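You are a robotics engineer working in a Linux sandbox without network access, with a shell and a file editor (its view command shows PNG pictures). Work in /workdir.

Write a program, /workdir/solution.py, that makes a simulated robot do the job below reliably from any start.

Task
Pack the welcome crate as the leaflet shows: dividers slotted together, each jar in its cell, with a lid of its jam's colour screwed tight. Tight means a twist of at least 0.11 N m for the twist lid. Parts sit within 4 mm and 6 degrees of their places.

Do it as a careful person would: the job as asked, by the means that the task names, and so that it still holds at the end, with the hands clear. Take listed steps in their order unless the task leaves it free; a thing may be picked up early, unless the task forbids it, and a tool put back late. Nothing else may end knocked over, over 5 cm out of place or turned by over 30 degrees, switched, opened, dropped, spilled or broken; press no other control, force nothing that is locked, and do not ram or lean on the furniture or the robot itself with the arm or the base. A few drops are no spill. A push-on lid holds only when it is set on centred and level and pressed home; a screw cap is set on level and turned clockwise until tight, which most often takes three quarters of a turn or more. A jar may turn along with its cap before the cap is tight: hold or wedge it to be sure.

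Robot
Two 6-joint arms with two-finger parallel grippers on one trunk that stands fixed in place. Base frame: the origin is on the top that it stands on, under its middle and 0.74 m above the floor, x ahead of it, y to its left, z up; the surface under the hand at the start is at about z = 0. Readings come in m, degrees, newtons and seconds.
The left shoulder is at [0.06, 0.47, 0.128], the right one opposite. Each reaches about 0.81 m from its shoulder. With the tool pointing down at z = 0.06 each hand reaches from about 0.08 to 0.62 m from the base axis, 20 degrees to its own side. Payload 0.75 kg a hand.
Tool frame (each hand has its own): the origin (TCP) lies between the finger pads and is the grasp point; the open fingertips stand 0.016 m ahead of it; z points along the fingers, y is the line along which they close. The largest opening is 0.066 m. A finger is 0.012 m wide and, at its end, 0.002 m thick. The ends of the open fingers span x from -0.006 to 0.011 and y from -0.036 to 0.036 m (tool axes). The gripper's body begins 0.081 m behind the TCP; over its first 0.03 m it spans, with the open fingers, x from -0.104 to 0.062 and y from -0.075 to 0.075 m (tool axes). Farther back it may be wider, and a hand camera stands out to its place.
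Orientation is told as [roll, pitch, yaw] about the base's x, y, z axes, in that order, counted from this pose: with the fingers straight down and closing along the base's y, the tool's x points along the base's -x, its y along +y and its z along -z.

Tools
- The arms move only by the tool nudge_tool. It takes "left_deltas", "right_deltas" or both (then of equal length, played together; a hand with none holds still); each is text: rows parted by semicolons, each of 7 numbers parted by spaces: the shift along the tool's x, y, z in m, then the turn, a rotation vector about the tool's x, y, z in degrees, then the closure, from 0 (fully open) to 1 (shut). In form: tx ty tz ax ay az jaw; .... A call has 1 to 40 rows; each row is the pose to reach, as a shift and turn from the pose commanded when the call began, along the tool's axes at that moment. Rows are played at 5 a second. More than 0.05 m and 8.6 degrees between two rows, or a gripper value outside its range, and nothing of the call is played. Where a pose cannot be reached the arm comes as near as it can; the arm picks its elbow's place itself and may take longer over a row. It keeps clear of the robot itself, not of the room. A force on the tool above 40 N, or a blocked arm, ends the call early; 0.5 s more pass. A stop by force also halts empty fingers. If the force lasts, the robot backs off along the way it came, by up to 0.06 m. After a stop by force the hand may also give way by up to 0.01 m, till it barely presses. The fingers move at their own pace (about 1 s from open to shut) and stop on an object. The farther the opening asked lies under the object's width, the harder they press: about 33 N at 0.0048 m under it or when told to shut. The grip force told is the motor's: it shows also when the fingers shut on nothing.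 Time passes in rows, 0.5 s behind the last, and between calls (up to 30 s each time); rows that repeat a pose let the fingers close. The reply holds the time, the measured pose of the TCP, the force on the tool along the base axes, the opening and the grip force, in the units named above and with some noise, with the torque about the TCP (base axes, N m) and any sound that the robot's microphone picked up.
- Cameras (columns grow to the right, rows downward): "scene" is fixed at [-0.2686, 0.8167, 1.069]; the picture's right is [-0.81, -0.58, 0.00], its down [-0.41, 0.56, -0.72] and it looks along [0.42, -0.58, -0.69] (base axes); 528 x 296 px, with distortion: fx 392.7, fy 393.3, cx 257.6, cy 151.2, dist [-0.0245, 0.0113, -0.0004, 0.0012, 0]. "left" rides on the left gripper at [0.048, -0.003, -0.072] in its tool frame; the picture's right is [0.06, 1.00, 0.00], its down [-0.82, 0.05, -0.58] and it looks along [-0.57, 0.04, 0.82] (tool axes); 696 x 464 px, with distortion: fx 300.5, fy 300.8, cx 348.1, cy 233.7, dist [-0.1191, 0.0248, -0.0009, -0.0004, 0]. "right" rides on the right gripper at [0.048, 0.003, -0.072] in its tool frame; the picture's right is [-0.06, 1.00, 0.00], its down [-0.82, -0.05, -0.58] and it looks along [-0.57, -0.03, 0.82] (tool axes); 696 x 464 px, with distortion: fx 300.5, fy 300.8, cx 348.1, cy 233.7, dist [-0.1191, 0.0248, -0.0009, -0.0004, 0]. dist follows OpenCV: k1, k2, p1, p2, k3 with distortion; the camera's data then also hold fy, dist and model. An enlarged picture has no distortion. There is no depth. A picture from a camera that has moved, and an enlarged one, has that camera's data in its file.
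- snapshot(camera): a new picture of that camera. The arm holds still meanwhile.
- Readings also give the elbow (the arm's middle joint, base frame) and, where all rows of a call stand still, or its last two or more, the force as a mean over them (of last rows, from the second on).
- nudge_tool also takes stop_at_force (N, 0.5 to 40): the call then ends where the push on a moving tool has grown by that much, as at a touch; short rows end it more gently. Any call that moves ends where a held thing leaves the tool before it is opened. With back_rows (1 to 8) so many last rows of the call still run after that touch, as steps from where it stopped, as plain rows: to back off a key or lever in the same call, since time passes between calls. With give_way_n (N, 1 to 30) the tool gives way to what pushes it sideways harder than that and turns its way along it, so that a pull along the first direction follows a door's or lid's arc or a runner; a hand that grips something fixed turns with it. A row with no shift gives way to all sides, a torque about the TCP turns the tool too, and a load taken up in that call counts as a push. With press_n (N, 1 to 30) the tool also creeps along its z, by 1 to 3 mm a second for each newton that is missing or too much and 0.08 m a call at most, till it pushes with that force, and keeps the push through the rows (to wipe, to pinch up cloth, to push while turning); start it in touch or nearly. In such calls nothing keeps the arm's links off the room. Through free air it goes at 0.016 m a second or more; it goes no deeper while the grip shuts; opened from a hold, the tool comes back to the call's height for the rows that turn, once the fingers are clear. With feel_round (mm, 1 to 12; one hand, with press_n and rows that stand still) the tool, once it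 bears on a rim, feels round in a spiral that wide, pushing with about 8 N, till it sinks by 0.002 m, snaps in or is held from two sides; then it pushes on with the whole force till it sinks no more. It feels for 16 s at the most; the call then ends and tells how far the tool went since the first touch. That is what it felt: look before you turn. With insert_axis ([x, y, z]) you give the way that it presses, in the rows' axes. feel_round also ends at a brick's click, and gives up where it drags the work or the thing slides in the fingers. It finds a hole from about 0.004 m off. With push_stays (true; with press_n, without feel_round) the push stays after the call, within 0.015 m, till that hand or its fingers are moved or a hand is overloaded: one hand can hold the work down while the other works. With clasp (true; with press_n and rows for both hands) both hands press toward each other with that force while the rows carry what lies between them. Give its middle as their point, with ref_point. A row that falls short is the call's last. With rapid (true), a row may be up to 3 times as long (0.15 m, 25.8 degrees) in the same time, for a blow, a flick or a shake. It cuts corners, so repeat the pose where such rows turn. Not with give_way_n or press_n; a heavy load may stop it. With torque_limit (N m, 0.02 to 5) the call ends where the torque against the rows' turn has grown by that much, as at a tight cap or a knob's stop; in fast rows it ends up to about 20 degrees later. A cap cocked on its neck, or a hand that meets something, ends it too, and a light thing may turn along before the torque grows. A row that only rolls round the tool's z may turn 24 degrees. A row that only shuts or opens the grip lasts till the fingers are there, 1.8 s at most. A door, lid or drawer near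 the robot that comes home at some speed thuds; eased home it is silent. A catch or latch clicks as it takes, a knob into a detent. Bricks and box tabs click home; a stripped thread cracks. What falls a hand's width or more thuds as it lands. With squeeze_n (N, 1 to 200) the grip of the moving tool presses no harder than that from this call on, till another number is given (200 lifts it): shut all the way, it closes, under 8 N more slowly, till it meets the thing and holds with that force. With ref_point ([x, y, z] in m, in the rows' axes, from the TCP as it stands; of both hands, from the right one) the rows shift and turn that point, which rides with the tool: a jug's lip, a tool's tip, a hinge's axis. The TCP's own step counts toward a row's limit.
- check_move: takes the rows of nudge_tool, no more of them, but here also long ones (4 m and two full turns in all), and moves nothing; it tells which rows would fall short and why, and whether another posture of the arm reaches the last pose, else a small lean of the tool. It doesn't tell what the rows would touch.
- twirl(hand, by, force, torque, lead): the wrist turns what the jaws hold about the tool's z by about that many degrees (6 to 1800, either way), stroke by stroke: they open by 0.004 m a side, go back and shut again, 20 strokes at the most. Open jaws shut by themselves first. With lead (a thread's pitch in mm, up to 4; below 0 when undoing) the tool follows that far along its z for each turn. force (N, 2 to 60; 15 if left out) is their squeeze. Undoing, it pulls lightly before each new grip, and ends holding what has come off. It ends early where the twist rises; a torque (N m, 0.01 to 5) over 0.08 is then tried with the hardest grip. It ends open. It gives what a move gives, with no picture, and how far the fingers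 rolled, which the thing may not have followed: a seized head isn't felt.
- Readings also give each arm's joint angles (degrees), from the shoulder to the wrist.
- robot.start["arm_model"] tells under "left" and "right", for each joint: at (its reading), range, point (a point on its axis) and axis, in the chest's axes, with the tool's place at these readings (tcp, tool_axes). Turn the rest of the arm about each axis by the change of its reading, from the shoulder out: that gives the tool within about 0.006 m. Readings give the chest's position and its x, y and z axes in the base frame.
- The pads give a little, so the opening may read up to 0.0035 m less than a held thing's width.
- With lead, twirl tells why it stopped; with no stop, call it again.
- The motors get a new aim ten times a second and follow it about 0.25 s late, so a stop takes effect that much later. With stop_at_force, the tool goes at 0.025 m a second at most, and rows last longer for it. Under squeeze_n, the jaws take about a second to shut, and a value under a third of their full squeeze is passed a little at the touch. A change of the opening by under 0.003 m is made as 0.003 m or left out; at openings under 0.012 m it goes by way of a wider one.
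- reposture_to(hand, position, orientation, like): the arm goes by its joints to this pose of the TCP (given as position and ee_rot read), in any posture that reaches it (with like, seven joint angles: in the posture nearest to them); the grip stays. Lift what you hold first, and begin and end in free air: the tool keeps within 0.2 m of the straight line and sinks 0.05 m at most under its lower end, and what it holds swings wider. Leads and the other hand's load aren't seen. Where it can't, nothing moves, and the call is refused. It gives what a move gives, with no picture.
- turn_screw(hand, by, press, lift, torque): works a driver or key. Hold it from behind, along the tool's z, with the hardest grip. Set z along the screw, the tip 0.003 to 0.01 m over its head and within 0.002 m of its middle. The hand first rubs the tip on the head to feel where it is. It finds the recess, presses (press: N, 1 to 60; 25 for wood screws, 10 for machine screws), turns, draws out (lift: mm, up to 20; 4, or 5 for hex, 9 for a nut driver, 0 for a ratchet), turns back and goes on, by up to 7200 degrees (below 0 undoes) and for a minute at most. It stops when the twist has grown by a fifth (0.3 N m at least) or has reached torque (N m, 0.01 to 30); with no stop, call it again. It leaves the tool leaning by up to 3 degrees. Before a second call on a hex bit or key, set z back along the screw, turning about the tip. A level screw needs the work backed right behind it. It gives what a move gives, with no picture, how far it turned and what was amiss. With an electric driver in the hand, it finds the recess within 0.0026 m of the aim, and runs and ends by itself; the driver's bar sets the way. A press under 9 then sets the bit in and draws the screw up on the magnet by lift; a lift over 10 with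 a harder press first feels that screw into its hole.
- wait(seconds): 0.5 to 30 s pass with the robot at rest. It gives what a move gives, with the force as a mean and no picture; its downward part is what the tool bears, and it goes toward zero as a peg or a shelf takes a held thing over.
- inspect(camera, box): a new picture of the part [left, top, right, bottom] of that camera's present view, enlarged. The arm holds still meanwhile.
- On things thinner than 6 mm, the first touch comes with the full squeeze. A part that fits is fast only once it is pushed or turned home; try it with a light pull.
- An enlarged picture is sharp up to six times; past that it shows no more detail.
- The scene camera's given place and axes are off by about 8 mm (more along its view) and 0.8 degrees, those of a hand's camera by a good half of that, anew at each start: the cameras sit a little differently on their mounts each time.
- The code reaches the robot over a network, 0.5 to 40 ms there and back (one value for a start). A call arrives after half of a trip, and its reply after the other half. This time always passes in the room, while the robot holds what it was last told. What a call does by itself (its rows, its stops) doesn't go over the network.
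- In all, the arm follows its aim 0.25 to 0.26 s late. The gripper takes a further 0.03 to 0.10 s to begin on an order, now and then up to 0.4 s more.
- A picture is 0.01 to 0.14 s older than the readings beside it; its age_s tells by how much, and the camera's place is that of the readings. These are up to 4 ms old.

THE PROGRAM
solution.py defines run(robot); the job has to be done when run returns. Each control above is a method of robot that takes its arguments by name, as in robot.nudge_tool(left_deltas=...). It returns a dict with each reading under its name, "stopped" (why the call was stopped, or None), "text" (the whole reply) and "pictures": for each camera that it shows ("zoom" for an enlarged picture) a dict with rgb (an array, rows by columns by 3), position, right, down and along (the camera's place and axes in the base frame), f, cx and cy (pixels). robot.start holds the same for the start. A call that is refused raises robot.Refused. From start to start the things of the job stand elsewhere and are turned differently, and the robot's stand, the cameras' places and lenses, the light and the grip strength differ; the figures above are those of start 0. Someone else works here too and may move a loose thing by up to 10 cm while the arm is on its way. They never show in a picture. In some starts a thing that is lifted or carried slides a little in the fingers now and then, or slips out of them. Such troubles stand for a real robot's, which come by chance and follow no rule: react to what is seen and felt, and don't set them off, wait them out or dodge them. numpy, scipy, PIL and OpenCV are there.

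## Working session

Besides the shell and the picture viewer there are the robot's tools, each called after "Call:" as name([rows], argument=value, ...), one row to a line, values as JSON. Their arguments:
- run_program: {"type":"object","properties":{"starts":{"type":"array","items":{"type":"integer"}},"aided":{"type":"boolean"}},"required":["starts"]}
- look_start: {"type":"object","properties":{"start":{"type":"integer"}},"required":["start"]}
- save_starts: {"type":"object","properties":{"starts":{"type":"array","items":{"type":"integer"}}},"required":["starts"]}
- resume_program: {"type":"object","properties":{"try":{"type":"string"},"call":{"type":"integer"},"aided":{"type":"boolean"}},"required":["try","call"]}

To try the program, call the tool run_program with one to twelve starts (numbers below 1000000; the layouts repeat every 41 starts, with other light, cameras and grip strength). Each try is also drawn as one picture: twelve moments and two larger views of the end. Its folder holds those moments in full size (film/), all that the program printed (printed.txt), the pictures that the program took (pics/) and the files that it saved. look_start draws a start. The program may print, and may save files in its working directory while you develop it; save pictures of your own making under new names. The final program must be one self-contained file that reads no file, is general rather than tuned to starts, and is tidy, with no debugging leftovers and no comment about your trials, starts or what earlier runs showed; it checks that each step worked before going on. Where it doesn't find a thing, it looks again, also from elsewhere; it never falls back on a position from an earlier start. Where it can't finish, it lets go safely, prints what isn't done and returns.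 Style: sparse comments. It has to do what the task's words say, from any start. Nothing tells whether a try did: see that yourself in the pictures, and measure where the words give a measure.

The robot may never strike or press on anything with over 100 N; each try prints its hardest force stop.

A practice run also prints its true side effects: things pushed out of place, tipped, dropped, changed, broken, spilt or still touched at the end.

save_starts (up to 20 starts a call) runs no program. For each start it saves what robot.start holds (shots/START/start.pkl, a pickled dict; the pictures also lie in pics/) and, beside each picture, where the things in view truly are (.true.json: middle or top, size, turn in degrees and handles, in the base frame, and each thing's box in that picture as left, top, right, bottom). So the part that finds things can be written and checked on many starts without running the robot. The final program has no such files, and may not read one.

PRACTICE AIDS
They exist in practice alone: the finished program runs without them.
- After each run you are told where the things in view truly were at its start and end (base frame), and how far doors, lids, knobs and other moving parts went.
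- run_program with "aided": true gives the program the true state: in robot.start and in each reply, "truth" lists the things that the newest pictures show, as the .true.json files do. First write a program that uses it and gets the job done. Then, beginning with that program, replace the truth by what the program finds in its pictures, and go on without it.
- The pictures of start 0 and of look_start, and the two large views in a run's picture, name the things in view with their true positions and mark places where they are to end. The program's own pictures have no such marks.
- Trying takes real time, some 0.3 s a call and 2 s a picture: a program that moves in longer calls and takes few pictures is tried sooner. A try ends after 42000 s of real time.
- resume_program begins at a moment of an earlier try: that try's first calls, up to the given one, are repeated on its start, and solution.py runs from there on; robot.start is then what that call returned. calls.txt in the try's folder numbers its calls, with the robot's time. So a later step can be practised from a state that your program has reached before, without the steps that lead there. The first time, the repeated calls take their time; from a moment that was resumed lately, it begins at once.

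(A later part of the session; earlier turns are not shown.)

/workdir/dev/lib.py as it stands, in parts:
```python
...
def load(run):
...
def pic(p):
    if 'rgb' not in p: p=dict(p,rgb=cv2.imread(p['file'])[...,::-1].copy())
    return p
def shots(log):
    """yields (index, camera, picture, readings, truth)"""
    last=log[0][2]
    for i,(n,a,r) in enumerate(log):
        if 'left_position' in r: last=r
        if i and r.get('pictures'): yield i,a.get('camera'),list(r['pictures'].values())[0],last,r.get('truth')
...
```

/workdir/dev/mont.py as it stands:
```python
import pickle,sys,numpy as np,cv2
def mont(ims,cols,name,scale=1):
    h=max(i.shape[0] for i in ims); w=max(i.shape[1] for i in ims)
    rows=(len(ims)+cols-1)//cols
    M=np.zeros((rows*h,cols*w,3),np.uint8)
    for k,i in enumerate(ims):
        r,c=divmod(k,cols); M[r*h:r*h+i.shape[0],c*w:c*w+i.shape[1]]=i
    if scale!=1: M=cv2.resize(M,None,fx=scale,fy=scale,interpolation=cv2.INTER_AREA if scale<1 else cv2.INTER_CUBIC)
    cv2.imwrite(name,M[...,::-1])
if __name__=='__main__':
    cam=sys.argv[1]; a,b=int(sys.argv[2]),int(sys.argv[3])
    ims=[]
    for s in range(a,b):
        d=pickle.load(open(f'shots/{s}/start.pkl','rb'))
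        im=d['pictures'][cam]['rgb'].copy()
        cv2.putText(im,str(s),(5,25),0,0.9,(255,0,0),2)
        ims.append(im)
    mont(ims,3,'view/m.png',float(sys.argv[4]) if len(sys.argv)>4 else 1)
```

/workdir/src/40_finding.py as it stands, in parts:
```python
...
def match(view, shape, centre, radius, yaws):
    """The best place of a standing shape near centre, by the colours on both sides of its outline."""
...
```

```bash
cd /workdir && cat src/70_handling.py dev/trace.py dev/build.py dev/resume.py dev/lib.py
```

```text
# ---------------------------------------------------------------- taking and setting down

GRIP_WIDTH = {"jar": (38, 46), "lid": (44, 51), "divider": (2, 8), "crate": (4, 10)}
RELEASE = {"jar": 0.054, "lid": 0.055, "divider": 0.022, "crate": 0.03}
IN_HAND = {"jar": (3, 1, 2, 1.5, 2, 1), "lid": (3, 1, 1, 1, 3, 1), "divider": (2, 1, .7, .5, 1, 1)}
LAG = 3.5 * MM
SEATED_LID = FLOOR + JAR_HEIGHT - 6 * MM
TIGHT_TOP = FLOOR + JAR_HEIGHT + 3.5 * MM
TIGHT = 0.18


class Handler(Planner):
    """The single moves of the job, each aimed by a fresh look."""

    def lower(self, arm, poses):
        """Go down through the poses one by one; False where something holds the hand back."""
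        for T in poses:
            for _ in range(2):
                if not arm.follow([T]):
                    return False
                note("  lower", difference(arm.hand, T)[:3] * 1e3, "Fz", arm.value("force")[2])  #D
                if arm.hand[2, 3] - T[2, 3] < LAG:
                    break
            else:
                return False
        return True

    def withdraw(self, arm, height):
        arm.follow(rising(arm, arm.hand, height))

    def locate(self, arm, thing):
        """Look from where the hand is, and from above if that tells too little."""
        before, back = thing.pose, arm.hand
        view = self.picture(arm)
        if arm.held_width:
            self.check_hold(view)
        found = self.measure(view, thing)
        if found is None or thing.sightings[-1].doubt[:2].max() > 1.2 * MM:
            if not thing.shape.period:
                self.lose(thing)
                raise Trouble(f"the {thing.colour} {thing.kind} is no longer where it was")
            found = self.overview(arm, thing)[1]
            if apart(found, before) < 0.012:
                self.travel(arm, back)
        if norm(difference(found, before) * [1, 1, 0, 0, 0, 0.1]) > 0.012:
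            raise Trouble(f"the {thing.kind} has been moved")
        return found

    def grab(self, thing, grasp, kind, seat=np.eye(4)):
        """Close the fingers on a thing, or on its part at seat; the pose of what they hold."""
        arm, local = grasp.arm, seat @ grasp.local
        self.make_way_for(arm)
        arm.jaw = 1 - grasp.opening / OPEN
        self.travel(arm, within_reach(arm, backed(thing.pose @ local, 0.08)))
        arm.follow(line(arm.hand, backed(self.locate(arm, thing) @ local, 0.035)))
        T = self.locate(arm, thing)
        if self.lower(arm, [backed(T @ local, depth) for depth in (0.024, 0.012, 0)]):
            error = arm.settle(T @ local, tries=4)
            arm.grip(0)
            note("grab", kind, arm.name, grasp.lean, error * 1e3, "width %.1f" % (arm.width * 1e3))  #D
            if GRIP_WIDTH[kind][0] < arm.width / MM < GRIP_WIDTH[kind][1]:
                return T @ seat
            arm.grip(grasp.opening)
        arm.follow(line(arm.hand, backed(arm.hand, 0.04)))
        raise Trouble(f"the fingers missed the {kind}")

    def lift(self, grasp, shape, T, height):
        arm = grasp.arm
        held = inverse(arm.hand) @ T
        held[1, 3] -= apply(held, grasp.point * [0, 0, 1])[1]
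        grasp.shape, self.hold = shape, grasp
        arm.held_width, arm.load = arm.width, 1.8 * (shape.kind == "jar")
        self.holding(held)
        arm.follow([within_reach(arm, P) for P in line(arm.hand, raised(arm.hand, height), 0.01)])
        self.check_hold(self.picture(arm))

    def holding(self, held):
        self.hold.local = inverse(held)
        self.hold.arm.carried = apply(held, bulk(self.hold.shape))

    def check_hold(self, view):
        """Follow the held thing if it has shifted in the fingers."""
        shape, held = self.hold.shape, inverse(self.hold.local)
        spread = np.multiply(IN_HAND[shape.kind], [MM] * 3 + [DEG] * 3)
        sighting = Sighting(view.moved_to(np.eye(4)), shape, held, spread, 3 * MM)
        d = difference(sighting.pose, held); note("in hand", shape.kind, "%.2f %.2f" % (sighting.agrees, sighting.seen), d[:3] * 1e3, d[3:] / DEG, "doubt", sighting.doubt * ([1e3] * 3 + [57] * 3), "w %.1f" % (view.opening * 1e3), true_hold(self, view))  #D
        if sighting.agrees > 0.8 and shape.kind == "lid":
            self.holding(sighting.pose)

    def take_divider(self, place):
        slot = max(self.stock.holds)
        shape, rack = Divider(self.stock.holds[slot]), self.only("rack")
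        for grasp in self.divider_grasps(slot):
            T = rack.pose @ in_slot(slot) @ grasp.local
            if (self.placements(grasp, shape, self.crate.pose @ place, [self.crate], 0.07)
                    and self.allowed(grasp.arm, [backed(T, 0.06), T])):
                T = self.grab(rack, grasp, "divider", in_slot(slot))
                del self.stock.holds[slot]
                self.world.move(rack, rack.pose)
                return self.lift(grasp, shape, T, 0.05)
        raise Trouble("no hand can bring the divider to the crate")

    def take(self, thing, grasp):
        T = self.grab(thing, grasp, thing.kind)
        self.world.retire(thing)
        self.room.vacate(thing.place)
        self.lift(grasp, thing.shape, T, 0.025)

    def let_go(self, height=0.03):
        arm = self.hold.arm
        arm.empty()
        arm.grip(RELEASE[self.hold.shape.kind])
        self.hold = None
        self.withdraw(arm, height)

    def held_pose(self):
        return self.hold.arm.hand @ inverse(self.hold.local)

    def set_aside(self, takers, crate_way=()):
        """Stand the held thing on a free spot of the table."""
        hold, arm = self.hold, self.hold.arm
        T = self.spare_place(hold, hold.shape, takers, crate_way=crate_way)[0]
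        if T is None:
            raise Trouble(f"there is no room to put the {hold.shape.kind} down")
        T = self.placement(hold, hold.shape, T, (), 0.025)
        self.travel(arm, raised(T @ hold.local, 0.025))
        self.check_hold(self.picture(arm))
        if not self.lower(arm, [raised(T @ hold.local, height) for height in (0.014, 0.006, 0)]):
            self.room.forget(T[:3, 3], 0.05, 30)
            raise Trouble("something is in the way on the table")
        arm.press([T @ hold.local], 1)
        self.world.things.append(Thing(hold.shape, self.held_pose()))
        self.let_go()

    def drag(self, grasp, goal):
        """Slide the crate over the table by one of its walls."""
        arm, crate = grasp.arm, self.crate
        T = self.grab(crate, grasp, "crate")
        local = inverse(T) @ arm.hand
        if arm.follow([P @ local for P in line(T, goal, 0.008)]):
            arm.settle(goal @ local, 2 * MM, 2 * MM)
        T = arm.hand @ inverse(local)
        self.room.vacate(crate.place, 0.11)
        self.world.move(crate, flat(*T[:2, 3], yaw_of(T)))
        arm.grip(RELEASE["crate"])
        self.withdraw(arm, 0.04)
        arm.jaw = 0.0
        self.overview(arm, crate)

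    def hover(self, place, rise, height):
        """Bring the held thing over its place in the crate; that place, as seen from there."""
        hold, arm, crate = self.hold, self.hold.arm, self.crate
        local = inverse(crate.pose) @ self.placement(hold, hold.shape, crate.pose @ place, [crate], rise)
        self.travel(arm, within_reach(arm, raised(crate.pose @ local @ hold.local, height)))
        return self.locate(arm, crate) @ local

    def confirm_seat(self, place, entered):
        """Let go if the held thing has reached its place; else draw it out again."""
        arm, crate = self.hold.arm, self.crate
        if entered:
            T = self.held_pose()
            arm.press([shifted(arm.hand, EZ * (FLOOR - T[2, 3]))] * 2, 3)
            view = self.picture(arm)
            self.check_hold(view)
            self.world.move(crate, crate.pose)
            found = self.measure(view, crate)
            miss = self.held_pose()[:3, 3] - ((crate.pose if found is None else found) @ place)[:3, 3]
            note("seat", miss * 1e3, "F", arm.value("force"))  #D
            if norm(miss[:2]) < 6 * MM and abs(miss[2]) < 3 * MM:
                return self.let_go(0.05)
        self.withdraw(arm, 0.08 - self.held_pose()[2, 3])
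        raise Trouble(f"the {self.hold.shape.kind} did not go home")

    def insert_divider(self, place):
        """Dip one end in, bring it against the wall, level the divider and slide it down."""
        hold, arm = self.hold, self.hold.arm
        seat = self.hover(place, 0.07, 0.075)

        def at(x, low, high, side):
            slope = ry(side * np.arcsin((high - low) * MM / hold.shape.length))
            return seat @ pose((side * x * MM, 0, (low + high) / 2 * MM - FLOOR), slope) @ hold.local

        dip = hold.shape.length / MM / 10
        side = max((1, -1), key=lambda side: arm.margin(at(-4, 54, 54 + dip, side)))
        first, *rest = [at(*step, side) for step in (
            (-4, 54, 54 + dip), (-4, 42, 42 + dip), (2, 42, 42 + dip), (2, 42, 42 + dip / 2), (2, 41, 41),
            (2, 32, 32), (2, 24, 24), (2, 16, 16), (2, 6, 6))]
        arm.follow(line(arm.hand, first))
        arm.settle(first)
        self.confirm_seat(place, self.lower(arm, rest))

    def insert_jar(self, cell):
        hold, arm = self.hold, self.hold.arm
        place = flat(*cell, 0, FLOOR)
        seat = self.hover(place, 0.05, 0.075) @ hold.local
        for offset in np.array([(0, 0, 0), (2, 0, 0), (-2, 0, 0), (0, 2, 0), (0, -2, 0)]) * MM:
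            T = shifted(seat, seat[:3, :3] @ offset * [1, 1, 0])
            arm.follow(line(arm.hand, raised(T, 0.046)))
            arm.settle(raised(T, 0.046), upright=2 * MM)
            entered = self.lower(arm, [raised(T, height * MM) for height in (39, 32, 22, 10, 0)])
            if entered:
                break
            self.withdraw(arm, FLOOR + 0.046 - self.held_pose()[2, 3])
        self.confirm_seat(place, entered)

    def jar_in(self, view, cell):
        """Where the picture shows the mouth of the jar in this cell, or None."""
        guess = self.crate.pose @ flat(*cell, 0, FLOOR)
        spread = np.array([3 * MM, 3 * MM, 1 * MM, 0.3 * DEG, 0.3 * DEG, 1])
        sighting = Sighting(view, Jar(jam_of(cell)), guess, spread, 4 * MM, clear=view.clear)
        note("jar in cell", "%.2f %.2f" % (sighting.agrees, sighting.seen), difference(sighting.pose, guess)[:3] * 1e3, sighting.doubt[:3] * 1e3)  #D
        if sighting.agrees > 0.7 and sighting.doubt[:2].max() < 1.2 * MM:
            return apply(sighting.pose, EZ * JAR_HEIGHT) * [1, 1, 0]
        return None

    def aim_lid(self, cell, roll):
        """Look past the held lid at its jar; the pose in which the lid rests on the neck."""
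        hold, arm = self.hold, self.hold.arm
        centre = apply(self.crate.pose, (*cell, SEATED_LID))
        yaw = arm.heading(centre) - roll - yaw_and_swing(hold.local[:3, :3])[0]
        above = raised(pose(centre, rz(yaw)) @ hold.local, 0.05)
        looks = [within_reach(arm, above @ pose((-0.018, side * 0.058, 0))) for side in (1, -1)]
        for T in sorted(looks, key=lambda T: -min(arm.margin(T), self.gap([T], hand_points(OPEN)) * 5)):
            self.travel(arm, T)
            view = self.picture(arm)
            self.check_hold(view)
            found = self.jar_in(view, cell)
            if found is not None:
                return pose(found + EZ * SEATED_LID, rz(yaw))
        self.overview(arm, self.crate)
        raise Trouble("the jar is not where it was")

    def screw_on(self, cell):
        """Set the lid on its jar and run it down, short of tight; the free twist and the angle."""
        hold, arm = self.hold, self.hold.arm
        first, last = self.free_rolls(arm, apply(self.crate.pose, (*cell, 0.083)))
        seat = self.aim_lid(cell, first)
        arm.follow(line(arm.hand, raised(seat @ hold.local, 0.013)))
        arm.settle(raised(seat @ hold.local, 0.013), upright=2 * MM)
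        if not self.lower(arm, [raised(seat @ hold.local, height * MM) for height in (8, 4, 0)]):
            self.withdraw(arm, 0.03)
            raise Trouble("the lid did not go onto the neck")
        arm.press([seat @ hold.local] * 2, 5)
        note("lid on", difference(self.held_pose(), seat)[:3] * 1e3, true_cell(self, cell))  #D
        twists = []
        for angles in np.array_split(np.arange(6 * DEG, min(last - first, 255 * DEG), 6 * DEG), 6):
            moved = arm.press([seat @ flat(0, 0, -angle, -angle / 130 / DEG * MM) @ hold.local for angle in angles], 5)
            twists.append(arm.twist())
            note("  run %.0f twist %.3f" % (angles[-1] / DEG, twists[-1]), arm.value("ft_torque")[2], difference(self.held_pose(), seat)[:3] * 1e3, "Fz", arm.value("force")[2], true_cell(self, cell))  #D
            if not moved or twists[-1] > twists[0] + 0.07:
                break
        self.free_twist[arm] = min(np.median(twists), 0.08)
        self.let_go(0.022)
        return seat[:3, 3], angles[-1]

    def tighten(self, arm, centre, done):
        """Bear on the lid with the fingertips, so that the jar stays put, and twist it tight."""
        point = centre * [1, 1, 0] + EZ * (TIGHT_TOP + TIP)
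        first, last = self.free_rolls(arm, point)
        start, force = rolled_to(arm, point, max(first, last - 200 * DEG)), 12
        for _ in range(5):
            arm.jaw = 1 - 0.037 / OPEN
            arm.follow(arm.arc(arm.hand, raised(start, 0.016)))
            arm.settle(raised(start, 0.009), upright=2 * MM)
            arm.follow([raised(start, 3 * MM), start])
            moved = arm.press([start] * 2, force)
            note("top", difference(arm.hand, start)[:3] * 1e3, "Fz", arm.value("force")[2], "w %.1f" % (arm.width * 1e3))  #D
            roll, twists = max(first, last - 200 * DEG), []
            while moved and roll < last - 7 * DEG and len(twists) < 9 and sum(twists[-3:]) < 3 * TIGHT:
                step = min((24 if done < 230 * DEG and not twists else 8) * DEG, last - roll)
                moved = arm.press([rolled_to(arm, point, roll + step * k / 2) for k in (1, 2, 2)], force)
                roll, done, twist = roll + step, done + step, arm.twist() - self.free_twist[arm]
                note("  tighten %.0f twist %.3f" % (done / DEG, twist), arm.value("ft_torque")[2], difference(arm.hand, start)[:3] * 1e3, "Fz", arm.value("force")[2], force, true_cell(self, apply(inverse(self.crate.pose), point)[:2]))  #D
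                if twists or twist > TIGHT / 3:
                    twists.append(twist)
                if len(twists) > 2 and twist < TIGHT and abs(arm.value("force")[2]) < 29:
                    force = min(force + 2, 20)
            height = arm.hand[2, 3] - point[2]
            self.withdraw(arm, 0.02)
            if sum(twists[-3:]) > 2.7 * TIGHT and abs(height) < 3 * MM:
                return
            if arm.adrift:
                force -= 2
                arm.resync()
        raise Trouble("the lid would not go tight")


def jam_of(cell):
    return next(jam for jam in JAMS if cell in CELLS[jam])
import pickle, time, traceback
_inner = run
class _Traced:
    def __init__(s, robot):
        s._r = robot; s.Refused = robot.Refused; s.start = robot.start; s.log = [('start', {}, s._strip(robot.start))]
    def _strip(s, r):
        r = dict(r); r['pictures'] = {c: {k: v for k, v in p.items() if k != 'rgb'} for c, p in r.get('pictures', {}).items()}
        return r
    def __getattr__(s, name):
        def f(**k):
            try: r = getattr(s._r, name)(**k)
            except s.Refused as e:
                s.log.append((name, k, {'refused': str(e)})); raise
            s.log.append((name, k, s._strip(r))); return r
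        return f
_T = None; _F = None
def note(*a):
    np.set_printoptions(precision=2, suppress=True, linewidth=200)
    print('[%d]' % (len(_T.log) - 1), *a, file=_F, flush=True)
def truth(name=''):
    for _, _, r in _T.log[::-1]:
        if r.get('truth') is not None: return [t for t in r['truth'] if name in t['name']]
    return []
def true_hold(w, view):
    h = w.hold; P = view.hand @ inverse(h.local); c = apply(P, EZ * h.shape.high[2] / 2)
    T = sorted(truth(h.shape.kind), key=lambda t: norm(t['centre'] - c))
    if not T: return ''
    return 'TRUE %s tilt %s' % (np.round(view.hand[:3, :3].T @ (T[0]['centre'] - c) * 1e3, 1), T[0]['tilt'])
def true_cell(w, cell):
    c = apply(w.crate.pose, (*cell, 0)); T = [t for t in truth() if norm((t['centre'] - c)[:2]) < .02 and t['centre'][2] > .03]
    j = [t for t in T if 'jar' in t['name']]; l = [t for t in T if 'lid' in t['name']]
    if not (j and l): return ''
    return 'TRUE lid %s t%s jar y%.0f rel %.0f' % (np.round(np.subtract(l[0]['centre'], j[0]['centre']) * 1e3), l[0]['tilt'], j[0]['yaw'], (j[0]['yaw'] - l[0]['yaw']) % 360)
def true_crate():
    c = truth('crate')
    if not c: return ''
    c = c[0]; C = flat(*c['centre'][:2], c['yaw'] * DEG); o = 'TRUE'
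    for t in truth():
        if t is not c and norm(np.subtract(t['centre'], c['centre'])[:2]) < .1:
            p = apply(inverse(C), t['centre']) * 1e3; d = 'divider' in t['name']
            o += ' %s(%.0f,%.0f,%.0f%s%s)' % (t['name'][-3:], *p, ' y%.0f' % (wrap((t['yaw'] - c['yaw']) * DEG, np.pi / 2) / DEG) if d else '', ' t%s' % t['tilt'] if t['tilt'] else '')
    return o
import io, base64, zlib
class _P(pickle.Pickler):
    def persistent_id(s, o):
        if isinstance(o, Link): return 'link'
        if isinstance(o, type) and globals().get(o.__name__) is o: return o.__name__
def checkpoint(w):
    f = io.BytesIO(); _P(f, 2).dump(w); open('ck%d.ck' % (len(_T.log) - 1), 'wb').write(zlib.compress(f.getvalue()))
def restore(robot):
    link = Link(robot); u = pickle.Unpickler(io.BytesIO(zlib.decompress(base64.b64decode(_CK))))
    u.persistent_load = lambda k: link if k == 'link' else globals()[k]
    return u.load()
def run(robot):
    global _T, _F
    _T = _Traced(robot); _F = open('notes.txt', 'w')
    try: _inner(_T)
    except Exception:
        note(traceback.format_exc()); raise
    finally:
        pickle.dump(_T.log, open('log.pkl', 'wb')); _F.close()
import sys,glob,base64
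def text(): return ''.join(open(f).read() for f in sorted(glob.glob('/workdir/src/*.py')))
if __name__=='__main__':
    t=text()
    if len(sys.argv)==1: t=''.join(l for l in t.splitlines(True) if not l.rstrip().endswith('#D'))
    open('/workdir/solution.py','w').write(t+''.join('\n\n'+(open('/workdir/dev/'+f).read() if f.endswith('.py') else '_CK=%r\n'%base64.b64encode(open(f,'rb').read())) for f in sys.argv[1:]))
def run(robot):
    packer = restore(robot)
    packer.pack(); packer.finish(); print(packer.steps())
import sys,glob,pickle,json
sys.path.insert(0,'/workdir/dev')
for _f in sorted(glob.glob('/workdir/src/*.py')): exec(compile(open(_f).read(),_f,'exec'))
from mont import mont
np.set_printoptions(precision=2,suppress=True,linewidth=170)
class FakeLink:
    def __init__(s,start): s.start=s.last=start
def start(s): return pickle.load(open(f'/workdir/shots/{s}/start.pkl','rb'))
import os
def load(run):
    run=run if os.path.isdir(run) else '/workdir/runs/'+run
    log=pickle.load(open(run+'/log.pkl','rb')); files=sorted(glob.glob(run+'/pics/*.png'),key=lambda f:(int(os.path.basename(f).split('_')[0]),f))
    for c,p in log[0][2]['pictures'].items(): p['rgb']=cv2.imread(run+f'/pics/000_{c}.png')[...,::-1].copy()
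    rest=[f for f in files if not os.path.basename(f).startswith('000_')]; k=0
    for n,a,r in log[1:]:
        for c,p in r.get('pictures',{}).items():
            p['file']=rest[k]; k+=1
    return log
def pic(p):
    if 'rgb' not in p: p=dict(p,rgb=cv2.imread(p['file'])[...,::-1].copy())
    return p
def shots(log):
    """yields (index, camera, picture, readings, truth)"""
    last=log[0][2]
    for i,(n,a,r) in enumerate(log):
        if 'left_position' in r: last=r
        if i and r.get('pictures'): yield i,a.get('camera'),list(r['pictures'].values())[0],last,r.get('truth')
def overlay(im,v,s,col=(255,0,0)):
    P=s.shape.outline(apply(inverse(s.pose),v.eye))[0]
    for q in v.pixels(apply(s.pose,P)): cv2.circle(im,tuple(np.round(q).astype(int)),0,col,-1)
    return im
import zlib,io
def restore(ck,link):
    u=pickle.Unpickler(io.BytesIO(zlib.decompress(open(ck,'rb').read()))); u.persistent_load=lambda k: link if k=='link' else globals()[k]
    w=u.load()
    for a in w.arms:
        if len(a.calibration)<len(CALIBRATION_SPREAD): a.calibration=np.r_[a.calibration,np.zeros(len(CALIBRATION_SPREAD)-len(a.calibration))]; w.world.slopes={}
    return w
def crop(im,c,r,k):
    c=np.round(c).astype(int); p=cv2.copyMakeBorder(im,r,r,r,r,0)[max(c[1],0):c[1]+2*r,max(c[0],0):c[0]+2*r]
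    return cv2.resize(p,None,fx=k,fy=k,interpolation=cv2.INTER_CUBIC)
def zoomed(v,centre,r,k,sets):
    c=np.round(v.pixels(centre)).astype(int); im=crop(v.rgb,c,r,k)
    for P,col in sets:
        if P.shape[1]==3: P=v.pixels(P)
        for q in (P-c+r+.5)*k-.5: cv2.circle(im,tuple(np.round(q).astype(int)),1,col,-1)
    return im
```

```bash
cd /workdir && grep -n -A75 "===== divider 1" runs/021_start9/notes.txt | cut -c1-230 | head -150
```

```text
1:[44] ===== divider 1 t 73.7
2-[48] search right [ 0.31 -0.72  0.25] 417.83343933492824
3-[51] search right [ 0.48 -0.71  0.25] 146.00544711430555
4-[56] search left [0.23 0.64 0.25] 143.70164657122325
5-[61] search right [ 0.37 -0.65  0.25] 57.14766223305844
6-[64] search right [ 0.52 -0.59  0.25] 29.683996501215734
7-[67] search right [ 0.23 -0.64  0.25] 26.22051240130418
8-[70] search right [ 0.31 -0.72  0.25] 11.365860668457113
9-[75] search left [0.31 0.72 0.25] 11.125204257772484
10-[81] search right [ 0.54 -0.47  0.25] 9.085689862140615
11-[84] search right [ 0.52 -0.59  0.25] 3.949541016907839
12-[87] search right [ 0.31 -0.72  0.25] 1.9671390027457545
13-[90] search right [ 0.54 -0.47  0.25] 1.875771790276826
14-[93] search right [ 0.3  -0.47  0.25] 794.1111111111111
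15-[98] search left [0.3  0.47 0.25] 732.8888888888889
16-[101] search left [0.15 0.12 0.25] 421.75799122695526
17-[101] stage [0.32 0.06 0.  ] -172.3472793694796 [37.59] ('right', array([0.31, 0.01]), np.float64(-172.3472793694796), 0)
18-[106] measure crate 1.00 0.46 [2.35 0.51 0.44] -0.11194491452548415 doubt [0.44 0.19 0.07]
19-[110] measure crate 0.98 0.35 [ 1.51 -0.13 -0.38] -0.30149726007495653 doubt [0.65 0.2  0.06]
20-[111]   lower [ 0.43 -0.86 -1.63] Fz 6.0
21-[112]   lower [-0.15 -1.4  -1.81] Fz 5.1
22-[113]   lower [ 0.16 -1.14 -1.12] Fz 4.8
23-[119] grab crate right 0 [-0.36  1.22  0.3 ] width 7.5
24-[126] measure crate 1.00 0.88 [-0.89  2.31 -0.12] 0.5496991802638297 doubt [0.08 0.06 0.05]
25-[130] measure rack 0.89 0.70 [ 1.19 -1.74  1.67] -0.041292795398844 doubt [0.13 0.13 0.05]
26-[134] measure rack 0.97 0.50 [1.96 0.42 1.78] -0.055746555089639424 doubt [0.19 0.44 0.05]
27-[135]   lower [-0.7   0.52 -1.41] Fz -0.6
28-[136]   lower [-0.4   0.17 -3.12] Fz 3.3
29-[137]   lower [-0.09 -0.19 -3.14] Fz 5.6
30-[143] grab divider right 0 [-0.14 -0.52 -0.57] width 5.3
31-[146] in hand divider 0.93 0.46 [-0.3   0.5   0.47] [0.59 1.15 0.23] doubt [1.32 0.04 0.61 0.13 0.52 0.06] w 5.3 TRUE [-2.8 -0.8  0.2] tilt 1
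32-[149] in hand divider 0.34 0.48 [0.71 0.19 0.02] [ 0.91 -2.47  0.57] doubt [1.48 0.13 0.62 0.2  0.6  0.07] w 5.3 TRUE [-4.   1.   2.4] tilt 0
33-[149] measure crate 1.00 0.29 [ 0.02 -0.47 -0.21] -0.03969180777679656 doubt [7.93 1.01 0.11]
34-[152] measure crate 1.00 0.63 [-0.05 -0.08 -0.05] -0.02694492430599229 doubt [0.08 0.08 0.05]
35-[161]   lower [-1.17 -0.92 -1.6 ] Fz 5.4
36-[162]   lower [-1.58 -0.08 -0.38] Fz -0.2
37-[163]   lower [-1.98  0.07 -4.38] Fz -3.3
38-[164]   lower [-1.61  0.35 -3.93] Fz -2.8
39-[165]   lower [-0.74 -0.46 -3.11] Fz 4.9
40-[166]   lower [-0.59 -0.28 -1.51] Fz 4.6
41-[167]   lower [-0.35  0.2  -2.51] Fz 8.1
42-[168]   lower [0.01 0.51 5.48] Fz 16.0
43-[169]   lower [0.08 0.53 4.97] Fz 16.5
44-[170] TROUBLE divider 1 the divider did not go home
45:[170] ===== divider 1 t 296.9
46-[173] in hand divider 0.34 0.47 [ 0.05  0.88 -0.23] [ 0.06 -1.01  0.81] doubt [1.52 0.2  0.64 0.31 0.65 0.08] w 5.0 TRUE [-3.3  1.5  5.2] tilt 1
47-[173] measure crate 1.00 0.29 [ 0.09 -1.08 -0.32] 0.06961927755068623 doubt [7.94 1.   0.11]
48-[176] measure crate 1.00 0.63 [ 1.11 -0.1  -0.06] 0.12368802818414264 doubt [0.08 0.07 0.05]
49-[185]   lower [-1.31 -0.42 -1.23] Fz 5.6
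50-[186]   lower [ 0.66 -0.29 -0.71] Fz -0.5
51-[187]   lower [-1.02 -0.82 -2.38] Fz -2.4
52-[188]   lower [-0.76 -0.02 -2.03] Fz -2.5
53-[189]   lower [-1.11 -0.56 -3.34] Fz 4.1
54-[190]   lower [-0.74 -0.86 -2.49] Fz 5.1
55-[191]   lower [-0.68 -1.2  -3.1 ] Fz 3.7
56-[192]   lower [-0.83 -0.28  4.99] Fz 17.7
57-[193]   lower [-0.64  0.23  4.99] Fz 14.7
58-[194] TROUBLE divider 1 the divider did not go home
59:[194] ===== divider 1 t 325.6
60-[197] in hand divider 0.29 0.48 [-0.63  0.67 -0.43] [ 0.09 -1.48  0.8 ] doubt [1.55 0.18 0.64 0.29 0.66 0.08] w 5.0 TRUE [-3.7  1.1  4.6] tilt 0
61-[197] measure crate 1.00 0.30 [-0.24  1.59 -0.31] 0.21256403920608086 doubt [7.94 0.98 0.1 ]
62-[200] measure crate 0.99 0.63 [ 2.85  2.39 -0.37] 0.3231053759795715 doubt [0.08 0.08 0.05]
63-[204]   lower [-0.31  0.96 -2.31] Fz 5.6
64-[205]   lower [-0.42  1.55 -0.9 ] Fz 1.3
65-[206]   lower [-0.51  2.02 -1.51] Fz -3.2
66-[207]   lower [-1.03  2.34  0.07] Fz -1.6
67-[208]   lower [-0.38  1.59  0.44] Fz 5.6
68-[209]   lower [0.08 1.41 3.77] Fz 6.1
69-[210]   lower [0.07 1.51 1.68] Fz 1.5
70-[211]   lower [ 0.41  0.67 -1.73] Fz 5.2
71-[212]   lower [0.48 0.46 5.16] Fz 15.3
72-[213]   lower [0.58 0.58 5.08] Fz 15.0
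73-[214] TROUBLE divider 1 the divider did not go home
74:[214] ===== divider 1 t 350.0
75-[217] in hand divider 0.36 0.49 [-2.11 -1.68 -0.47] [ 1.04 -1.19 -0.65] doubt [1.6  0.07 0.62 0.2  0.67 0.07] w 5.0 TRUE [-4.1  1.   4.8] tilt 0
76-[217] measure crate 1.00 0.29 [-0.26  1.92 -0.21] 0.48925831706219375 doubt [7.94 0.93 0.11]
77-[220] measure crate 1.00 0.63 [ 3.38  2.76 -0.25] 0.6139873855736544 doubt [0.08 0.07 0.05]
78-[226]   lower [-0.9  -1.47 -2.81] Fz 3.7
79-[227]   lower [-0.69 -0.49 -0.16] Fz 0.3
80-[228]   lower [-1.6  -0.3  -0.75] Fz -4.1
81-[229]   lower [-1.32 -0.53 -0.81] Fz -3.0
82-[230]   lower [-0.19 -0.34 -1.92] Fz 5.4
83-[231]   lower [-0.23 -0.76 -1.52] Fz 4.7
84-[232]   lower [-0.19 -0.28 -1.73] Fz 5.0
85-[233]   lower [-0.24  0.62  5.05] Fz 16.0
86-[234]   lower [-0.24  0.62  5.05] Fz 15.1
87-[235] TROUBLE divider 1 the divider did not go home
88:[235] ===== divider 1 t 375.4
89-[238] in hand divider 0.39 0.47 [-1.44  0.53 -0.35] [ 0.73 -1.42  0.67] doubt [1.46 0.18 0.63 0.27 0.62 0.07] w 5.0 TRUE [-3.5  0.7  4.8] tilt 0
90-[238] measure crate 1.00 0.30 [-0.35  2.94 -0.18] 0.7954928105585731 doubt [7.95 0.89 0.11]
91-[241] measure crate 1.00 0.65 [ 4.87  4.32 -0.34] 0.854604659496372 doubt [0.08 0.07 0.05]
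92-[250]   lower [-0.92 -0.98 -2.22] Fz 5.0
93-[251]   lower [ 0.75  0.69 -0.69] Fz -2.5
94-[252]   lower [ 1.06  0.07 -1.88] Fz -3.4
95-[253]   lower [ 0.82  0.35 -1.74] Fz -3.2
96-[254]   lower [0.89 0.06 0.89] Fz 4.9
97-[255]   lower [ 0.33 -0.07 -1.72] Fz 5.6
98-[256]   lower [ 0.18  0.12 -1.83] Fz 4.6
99-[257]   lower [-0.06 -0.16  4.97] Fz 16.3
100-[258]   lower [-0.06 -0.16  4.97] Fz 9.4
101-[259] TROUBLE divider 1 the divider did not go home
102:[259] ===== divider 1 t 403.6
103-[262] in hand divider 0.31 0.44 [-2.18  0.95 -0.03] [0.5  0.04 0.54] doubt [1.51 0.29 0.64 0.44 0.64 0.08] w 5.0 TRUE [-3.7  1.5  4.7] tilt 0
104-[262] measure crate 1.00 0.30 [-0.14  0.89 -0.24] 0.06540532653055435 doubt [7.95 0.87 0.1 ]
105-[265] measure crate 0.99 0.63 [ 1.56  1.51 -0.25] 0.18999326512968623 doubt [0.08 0.08 0.05]
106-[274]   lower [-1.23  0.7  -0.7 ] Fz 5.0
107-[275]   lower [0.96 1.14 0.82] Fz -0.3
108-[276]   lower [-0.93  0.51 -0.27] Fz -2.6
109-[277]   lower [-0.17  0.37 -0.64] Fz -2.3
110-[278]   lower [0.28 0.39 0.56] Fz 3.0
111-[279]   lower [-0.35 -0.44 -1.93] Fz 5.0
112-[280]   lower [-0.51 -0.53 -0.94] Fz 4.3
113-[281]   lower [0.23 0.27 5.03] Fz 16.0
114-[282]   lower [0.24 0.39 5.06] Fz 14.9
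115-[283] TROUBLE divider 1 the divider did not go home
116:[283] ===== divider 1 t 431.9
117-[287] in hand divider 0.44 0.51 [-3.41  1.16  0.72] [ 0.12 -1.09  0.43] doubt [1.4  0.32 0.51 0.47 0.54 0.06] w 5.0 TRUE [-3.6  1.5  5.5] tilt 0
118-[287] measure crate 1.00 0.29 [-0.09  0.43 -0.3 ] 0.29711608318787014 doubt [7.96 0.83 0.11]
119-[290] measure crate 0.99 0.63 [ 2.2   1.7  -0.27] 0.27138900806199845 doubt [0.08 0.08 0.05]
120-[296]   lower [ 0.01  0.   -0.53] Fz 5.8
121-[297]   lower [ 0.23 -1.37  0.52] Fz 0.1
122-[298]   lower [-0.17 -2.39 -1.77] Fz -3.3
123-[299]   lower [-0.52 -1.6  -0.83] Fz -1.2
124-[300]   lower [0.79 1.2  0.93] Fz 6.7
125-[301]   lower [-0.44 -1.42 -2.26] Fz 4.0
126-[302]   lower [-0.16 -0.73  0.64] Fz 1.9
127-[303]   lower [0.96 0.29 4.92] Fz 15.3
128-[304]   lower [0.94 0.3  4.92] Fz 13.6
129-[305] TROUBLE divider 1 the divider did not go home
130-[308] in hand divider 0.89 0.45 [2.74 0.4  1.25] [0.86 2.3  0.4 ] doubt [1.35 0.05 0.62 0.13 0.55 0.07] w 5.0 TRUE [-2.  -0.2  5.2] tilt 0
131-[309]   lower [ 0.07 -0.49 -1.03] Fz 5.4
132-[310]   lower [-0.23 -1.66 -0.16] Fz 6.0
133-[311]   lower [-0.07 -1.04  5.43] Fz 22.7
134-[312]   lower [0.4  0.12 5.35] Fz 15.0
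```

```bash
cd /workdir && for r in runs/021_*; do echo $r; grep -h "TROUBLE\|CUT\|LOST" $r/notes.txt | cut -c1-170 | head -12; done; cat dev/s1.py dev/k4.py
```

```text
runs/021_start10
[654] CUT ['stopped in row 2 (left hand): the force on the tool passed its limit at 40 N (the readings are from after the stop); the commanded pose is now the measured on
[762] LOST lid marmalade [0.37 0.2  0.  ]
[762] TROUBLE marmalade lid the marmalade lid is no longer where it was
runs/021_start12
[223] LOST jar damson [ 0.25 -0.05  0.  ]
[223] TROUBLE damson jar the damson jar is no longer where it was
runs/021_start16
[385] CUT ['stopped in row 5 (left hand): the held thing left the tool; the commanded pose is now the measured one'] [214.11 348.37 175.91]
[385] TROUBLE marmalade jar it slipped out of the fingers
runs/021_start20
[705] CUT ['stopped in row 3 (right hand): the force on the tool passed its limit at 40 N (the readings are from after the stop); the commanded pose is now the measured o
[714] CUT ['stopped in row 2 (right hand): the force on the tool passed its limit at 40 N (the readings are from after the stop); the commanded pose is now the measured o
[720] CUT ['stopped in row 2 (right hand): the force on the tool passed its limit at 40 N (the readings are from after the stop); the commanded pose is now the measured o
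runs/021_start24
[145] LOST crate wood [ 0.11 -0.05  0.  ]
[145] TROUBLE divider 1 the crate is no longer where it was
runs/021_start29
[143] TROUBLE divider 1 not found: marmalade jar
[400] TROUBLE damson jar the jar did not go home
[452] TROUBLE damson jar the jar did not go home
[505] TROUBLE damson jar the jar did not go home
[554] TROUBLE damson jar the jar did not go home
[606] TROUBLE damson jar the jar did not go home
[631] TROUBLE damson jar the jar did not go home
[646] TROUBLE damson jar the jar did not go home
runs/021_start32
[255] CUT ['stopped in row 5 (left hand): the held thing left the tool; the commanded pose is now the measured one'] [329.6  395.91 178.16]
[255] TROUBLE damson jar it slipped out of the fingers
runs/021_start36
[152] TROUBLE divider 1 not found: gooseberry jar
[679] LOST lid damson [ 0.33 -0.12  0.  ]
[679] TROUBLE damson lid the damson lid is no longer where it was
[884] TROUBLE marmalade lid no hand can get at the marmalade lid
[884] TROUBLE marmalade lid no hand can get at the marmalade lid
[884] TROUBLE marmalade lid no hand can get at the marmalade lid
[884] TROUBLE marmalade lid no hand can get at the marmalade lid
[884] TROUBLE marmalade lid no hand can get at the marmalade lid
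[884] TROUBLE marmalade lid no hand can get at the marmalade lid
[884] TROUBLE marmalade lid no hand can get at the marmalade lid
runs/021_start37
runs/021_start38
[44] TROUBLE divider 1 no hand can bring the divider to the crate
[44] TROUBLE divider 1 no hand can bring the divider to the crate
[44] TROUBLE divider 1 no hand can bring the divider to the crate
[44] TROUBLE divider 1 no hand can bring the divider to the crate
[44] TROUBLE divider 1 no hand can bring the divider to the crate
[44] TROUBLE divider 1 no hand can bring the divider to the crate
[44] TROUBLE divider 1 no hand can bring the divider to the crate
runs/021_start5
[140] TROUBLE divider 1 the divider did not go home
[322] TROUBLE damson jar the jar has been moved
[740] CUT ['stopped in row 3 (right hand): the force on the tool passed its limit at 40 N (the readings are from after the stop); the commanded pose is now the measured o
[752] CUT ['stopped in row 3 (right hand): the force on the tool passed its limit at 40 N (the readings are from after the stop); the commanded pose is now the measured o
[762] CUT ['stopped in row 3 (right hand): the force on the tool passed its limit at 40 N (the readings are from after the stop); the commanded pose is now the measured o
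runs/021_start9
[170] TROUBLE divider 1 the divider did not go home
[194] TROUBLE divider 1 the divider did not go home
[214] TROUBLE divider 1 the divider did not go home
[235] TROUBLE divider 1 the divider did not go home
[259] TROUBLE divider 1 the divider did not go home
[283] TROUBLE divider 1 the divider did not go home
[305] TROUBLE divider 1 the divider did not go home
import sys,re,glob
for f in sorted(glob.glob(f'/workdir/runs/{sys.argv[1]}*/notes.txt')):
    o=''
    for l in open(f):
        if 'lid on' in l:
            m=re.search(r'rel (\d+)',l); r0=int(m.group(1)) if m else 0; o+='\n  '
        m=re.search(r'(run|tighten) (\d+) twist (\S+).*Fz (\S+)(.*rel (\d+))?',l)
        if m and (m.group(1)=='tighten' or int(m.group(2))>215): o+=f" {'R'*(m.group(1)=='run')}{(int(m.group(6) or 0)-r0)%360}:{float(m.group(3))*100:.0f}/{float(m.group(4)):.0f}"
        if '] top' in l: o+=' |'
    print(f.split('/')[-2],o)
from lib import *
def note(*a): pass
ims=[]
for run in sys.argv[1:]:
    log=load(run); L=FakeLink(log[0][2]); ck=sorted(glob.glob(f'/workdir/runs/{run}/ck*.ck'),key=lambda f:int(f.split('ck')[-2][:-1]))[0]
    w=restore(ck,L); T=[t for t in log[0][2]['truth'] if 'jar' in t['name'] or 'lid' in t['name']]
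    miss=[t for t in T if min(norm(np.subtract(t['centre'][:2],u.place[:2])) for u in w.world.things)>.025]
    extra=[(u.kind,u.place[:2]) for u in w.world.things if not u.shape.period and min(norm(np.subtract(t['centre'][:2],u.place[:2])) for t in T)>.025]
    print(run,'missed',[(t['name'][-12:],t['centre'][:2]) for t in miss],'extra',extra,'leaflet',None if w.room.leaflet is None else (w.room.leaflet[:2,3],round(yaw_of(w.room.leaflet)/DEG)))
    for t in miss:
        k=0
        for i,c,p,last,tr in list(shots(log))[:40]:
            L.last=last; v=View(pic(p),w.arms[c=='right']); P=np.array(t['centre'])
            if v.shows([P])[0] and in_range(v,P) and k<4:
                sh=Jar([j for j in JAMS if j in t['name']][0]) if 'jar' in t['name'] else max((Lid(j) for j in JAMS),key=lambda s:v.likeness(s.colour,v.pixels([P]))[0])
                sc,G=match(v,sh,P,.012,[0]); s=Sighting(v,sh,G,STANDING,3*MM); k+=1
                print('  ',i,'patch',any(norm((q-P)[:2])<.04 for q in round_patches(v,sh)),'score %.2f'%sc,'table',on_table(v,G,.045),'agree %.2f seen %.2f'%(s.agrees,s.seen),sh.confirmed(v,s.pose))
                ims.append(crop(v.rgb,v.pixels(P),60,2))
if ims: mont(ims,6,'/workdir/view/m.png')
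```

```bash
cd /workdir && python dev/s1.py 021_start20 | cut -c1-260; python dev/s1.py 021_start5 | cut -c1-260; python dev/s1.py 021_start10 | cut -c1-260; python dev/s1.py 021_start37 | cut -c1-260; sed -n '/^\[69[5-9]\]/,/^\[73[0-9]\]/p' runs/021_start20/notes.txt | cut -c1-200 | head -30
```

```text
021_start20 
   R251:19/18 | 258:10/25 264:12/24 270:18/25 271:24/25
   R250:14/8 | 256:6/25 261:12/29 267:12/26 270:16/29 271:20/27 271:16/22 271:21/33
   R248:11/18 | 255:9/25 262:15/22 266:14/30 270:19/30 270:11/25 270:13/26 270:19/29 270:27/38
   R247:11/8 | 254:4/22 259:12/24 265:14/24 269:14/26 270:17/27 270:17/25 269:-12/3 | | | 270:17/28 270:20/30 269:32/34
   R249:11/18 | 257:7/35 263:12/30 269:12/31 270:19/32 270:16/30 271:19/29
   R248:16/16 | 256:8/28 262:11/18 270:14/30 270:18/28 269:16/28 270:18/28 269:24/28
021_start5 
   | 104:1/21 128:2/12 152:0/28 176:2/19 199:0/13 223:-2/27 245:-0/25 249:2/27 255:5/17 259:12/11 262:14/28 | 266:18/18 267:18/19 268:19/17
   R249:14/12 | 257:10/28 264:12/26 270:13/24 270:19/25 269:28/29
   R246:9/12 | 253:4/24 260:10/21 264:13/24 267:10/23 270:16/23 270:-13/2 | 270:-9/4 | 270:-14/2 | 270:10/20 271:21/18 271:22/23 271:17/28
   R249:9/19 | 256:9/32 264:12/33 270:18/32 271:31/27
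   R247:10/16 | 254:8/19 261:12/11 268:10/22 270:16/15 270:18/18 271:20/22
   R248:10/20 | 255:5/24 262:12/25 269:12/20 270:13/25 270:16/26 270:22/36 271:26/32
021_start10 
   | 187:3/28 211:0/24 235:2/24 242:6/27 250:10/30 258:9/25 266:20/27 269:30/29
   R244:16/14 | 252:4/36 259:12/31 266:18/35 270:30/36
   | 102:5/29 127:0/30 150:6/33 175:2/28 198:6/28 207:-3/25 215:5/30 223:4/33 231:4/28 239:5/35 246:6/31 254:15/33 262:15/33 | 265:-12/3 | 269:32/26 270:30/29
   R246:15/18 | 253:4/27 261:14/32 268:10/27 269:21/23 269:20/29 270:24/24
   R249:16/19 | 257:13/27 264:14/24 270:15/23 269:19/28 269:20/28
   R249:19/17 | 256:16/26 263:17/25 271:12/27 271:33/32
021_start37 
   R249:11/17 | 256:11/26 264:16/27 270:15/28 271:30/35
   | 148:-4/29 172:-2/28 196:-1/27 220:-0/26 243:3/26 251:2/25 259:7/28 263:13/26 269:16/26 270:32/35
   R252:11/21 | 259:9/29 266:14/25 270:21/24 271:24/23
   | 106:4/28 129:-4/30 153:-2/27 177:-1/26 201:-1/32 225:-6/26 249:-0/23 255:8/27 262:14/27 269:13/24 270:20/29 | 270:24/30 270:28/30 270:22/33
   R250:11/16 | 257:12/32 262:13/31 269:21/31 269:22/24
   R248:11/15 | 254:8/30 262:12/28 269:11/26 270:24/34 269:31/36
[698] top [-0.55 -0.11 -0.22] Fz 23.9 w 37.0
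[699]   tighten 260 twist 0.043 0.1 [-0.35 -0.11 -0.22] Fz 22.0 12 TRUE lid [ 0.  0. 30.] t0 jar y100 rel 22
[700]   tighten 268 twist 0.124 0.23 [-0.05 -0.62 -0.22] Fz 24.2 12 TRUE lid [ 0.  0. 30.] t0 jar y98 rel 27
[701]   tighten 276 twist 0.141 0.22 [-0.15 -0.72 -0.42] Fz 23.6 12 TRUE lid [ 0.  0. 30.] t0 jar y96 rel 33
[702]   tighten 284 twist 0.136 0.22 [-0.45 -0.92 -0.52] Fz 25.7 12 TRUE lid [ 0.  0. 30.] t0 jar y92 rel 37
[703]   tighten 292 twist 0.170 0.28 [-1.45 -0.42 -0.43] Fz 26.9 14 TRUE lid [ 0.  0. 30.] t0 jar y85 rel 38
[704]   tighten 300 twist 0.170 0.25 [-1.84 -0.72 -0.42] Fz 25.2 16 TRUE lid [ 0.  0. 30.] t0 jar y77 rel 38
[705] CUT ['stopped in row 3 (right hand): the force on the tool passed its limit at 40 N (the readings are from after the stop); the commanded pose is now the measured one'] [324.48 -26.3   91.48]
[705]   tighten 308 twist -0.118 -0.07 [-2.14  0.19 -0.02] Fz 3.4 18 TRUE lid [ 0.  0. 30.] t0 jar y71 rel 37
[714] CUT ['stopped in row 2 (right hand): the force on the tool passed its limit at 40 N (the readings are from after the stop); the commanded pose is now the measured one'] [326.77 -26.61  91.3 ]
[714] top [ 0.15 -0.11 -0.2 ] Fz 6.4 w 37.0
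[720] CUT ['stopped in row 2 (right hand): the force on the tool passed its limit at 40 N (the readings are from after the stop); the commanded pose is now the measured one'] [326.17 -27.11  91.49]
[720] top [-0.45 -0.61 -0.01] Fz 5.3 w 37.0
[728] top [ 0.05  0.39 -0.42] Fz 31.4 w 37.0
[729]   tighten 316 twist 0.169 0.23 [ 0.45 -1.23 -0.43] Fz 28.5 14 TRUE lid [ 0.  0. 30.] t0 jar y70 rel 38
[730]   tighten 324 twist 0.196 0.29 [ 0.56 -2.22 -0.22] Fz 30.5 14 TRUE lid [ 0.  0. 30.] t1 jar y67 rel 38
```

```bash
cd /workdir && cat > dev/m1.py <<'E'
from lib import *
def note(*a): pass
# last picture before each 'done divider'
import re
ims=[]
for run in sys.argv[1:]:
    log=load(run); S=list(shots(log))
    idx=[int(re.match(r'\[(\d+)',l).group(1)) for l in open(f'/workdir/runs/{run}/notes.txt') if 'done divider' in l]
    for k in (0,2):
        i,c,p,last,tr=[s for s in S if s[0]<=idx[k]][-1]
        ims.append(pic(p)['rgb'][0:330,130:570].copy())
mont(ims,4,'/workdir/view/m.png')
E
cd dev && python m1.py 021_start10 021_start12 021_start16 021_start20 021_start32 021_start37 && echo ok
```

```text
ok
```

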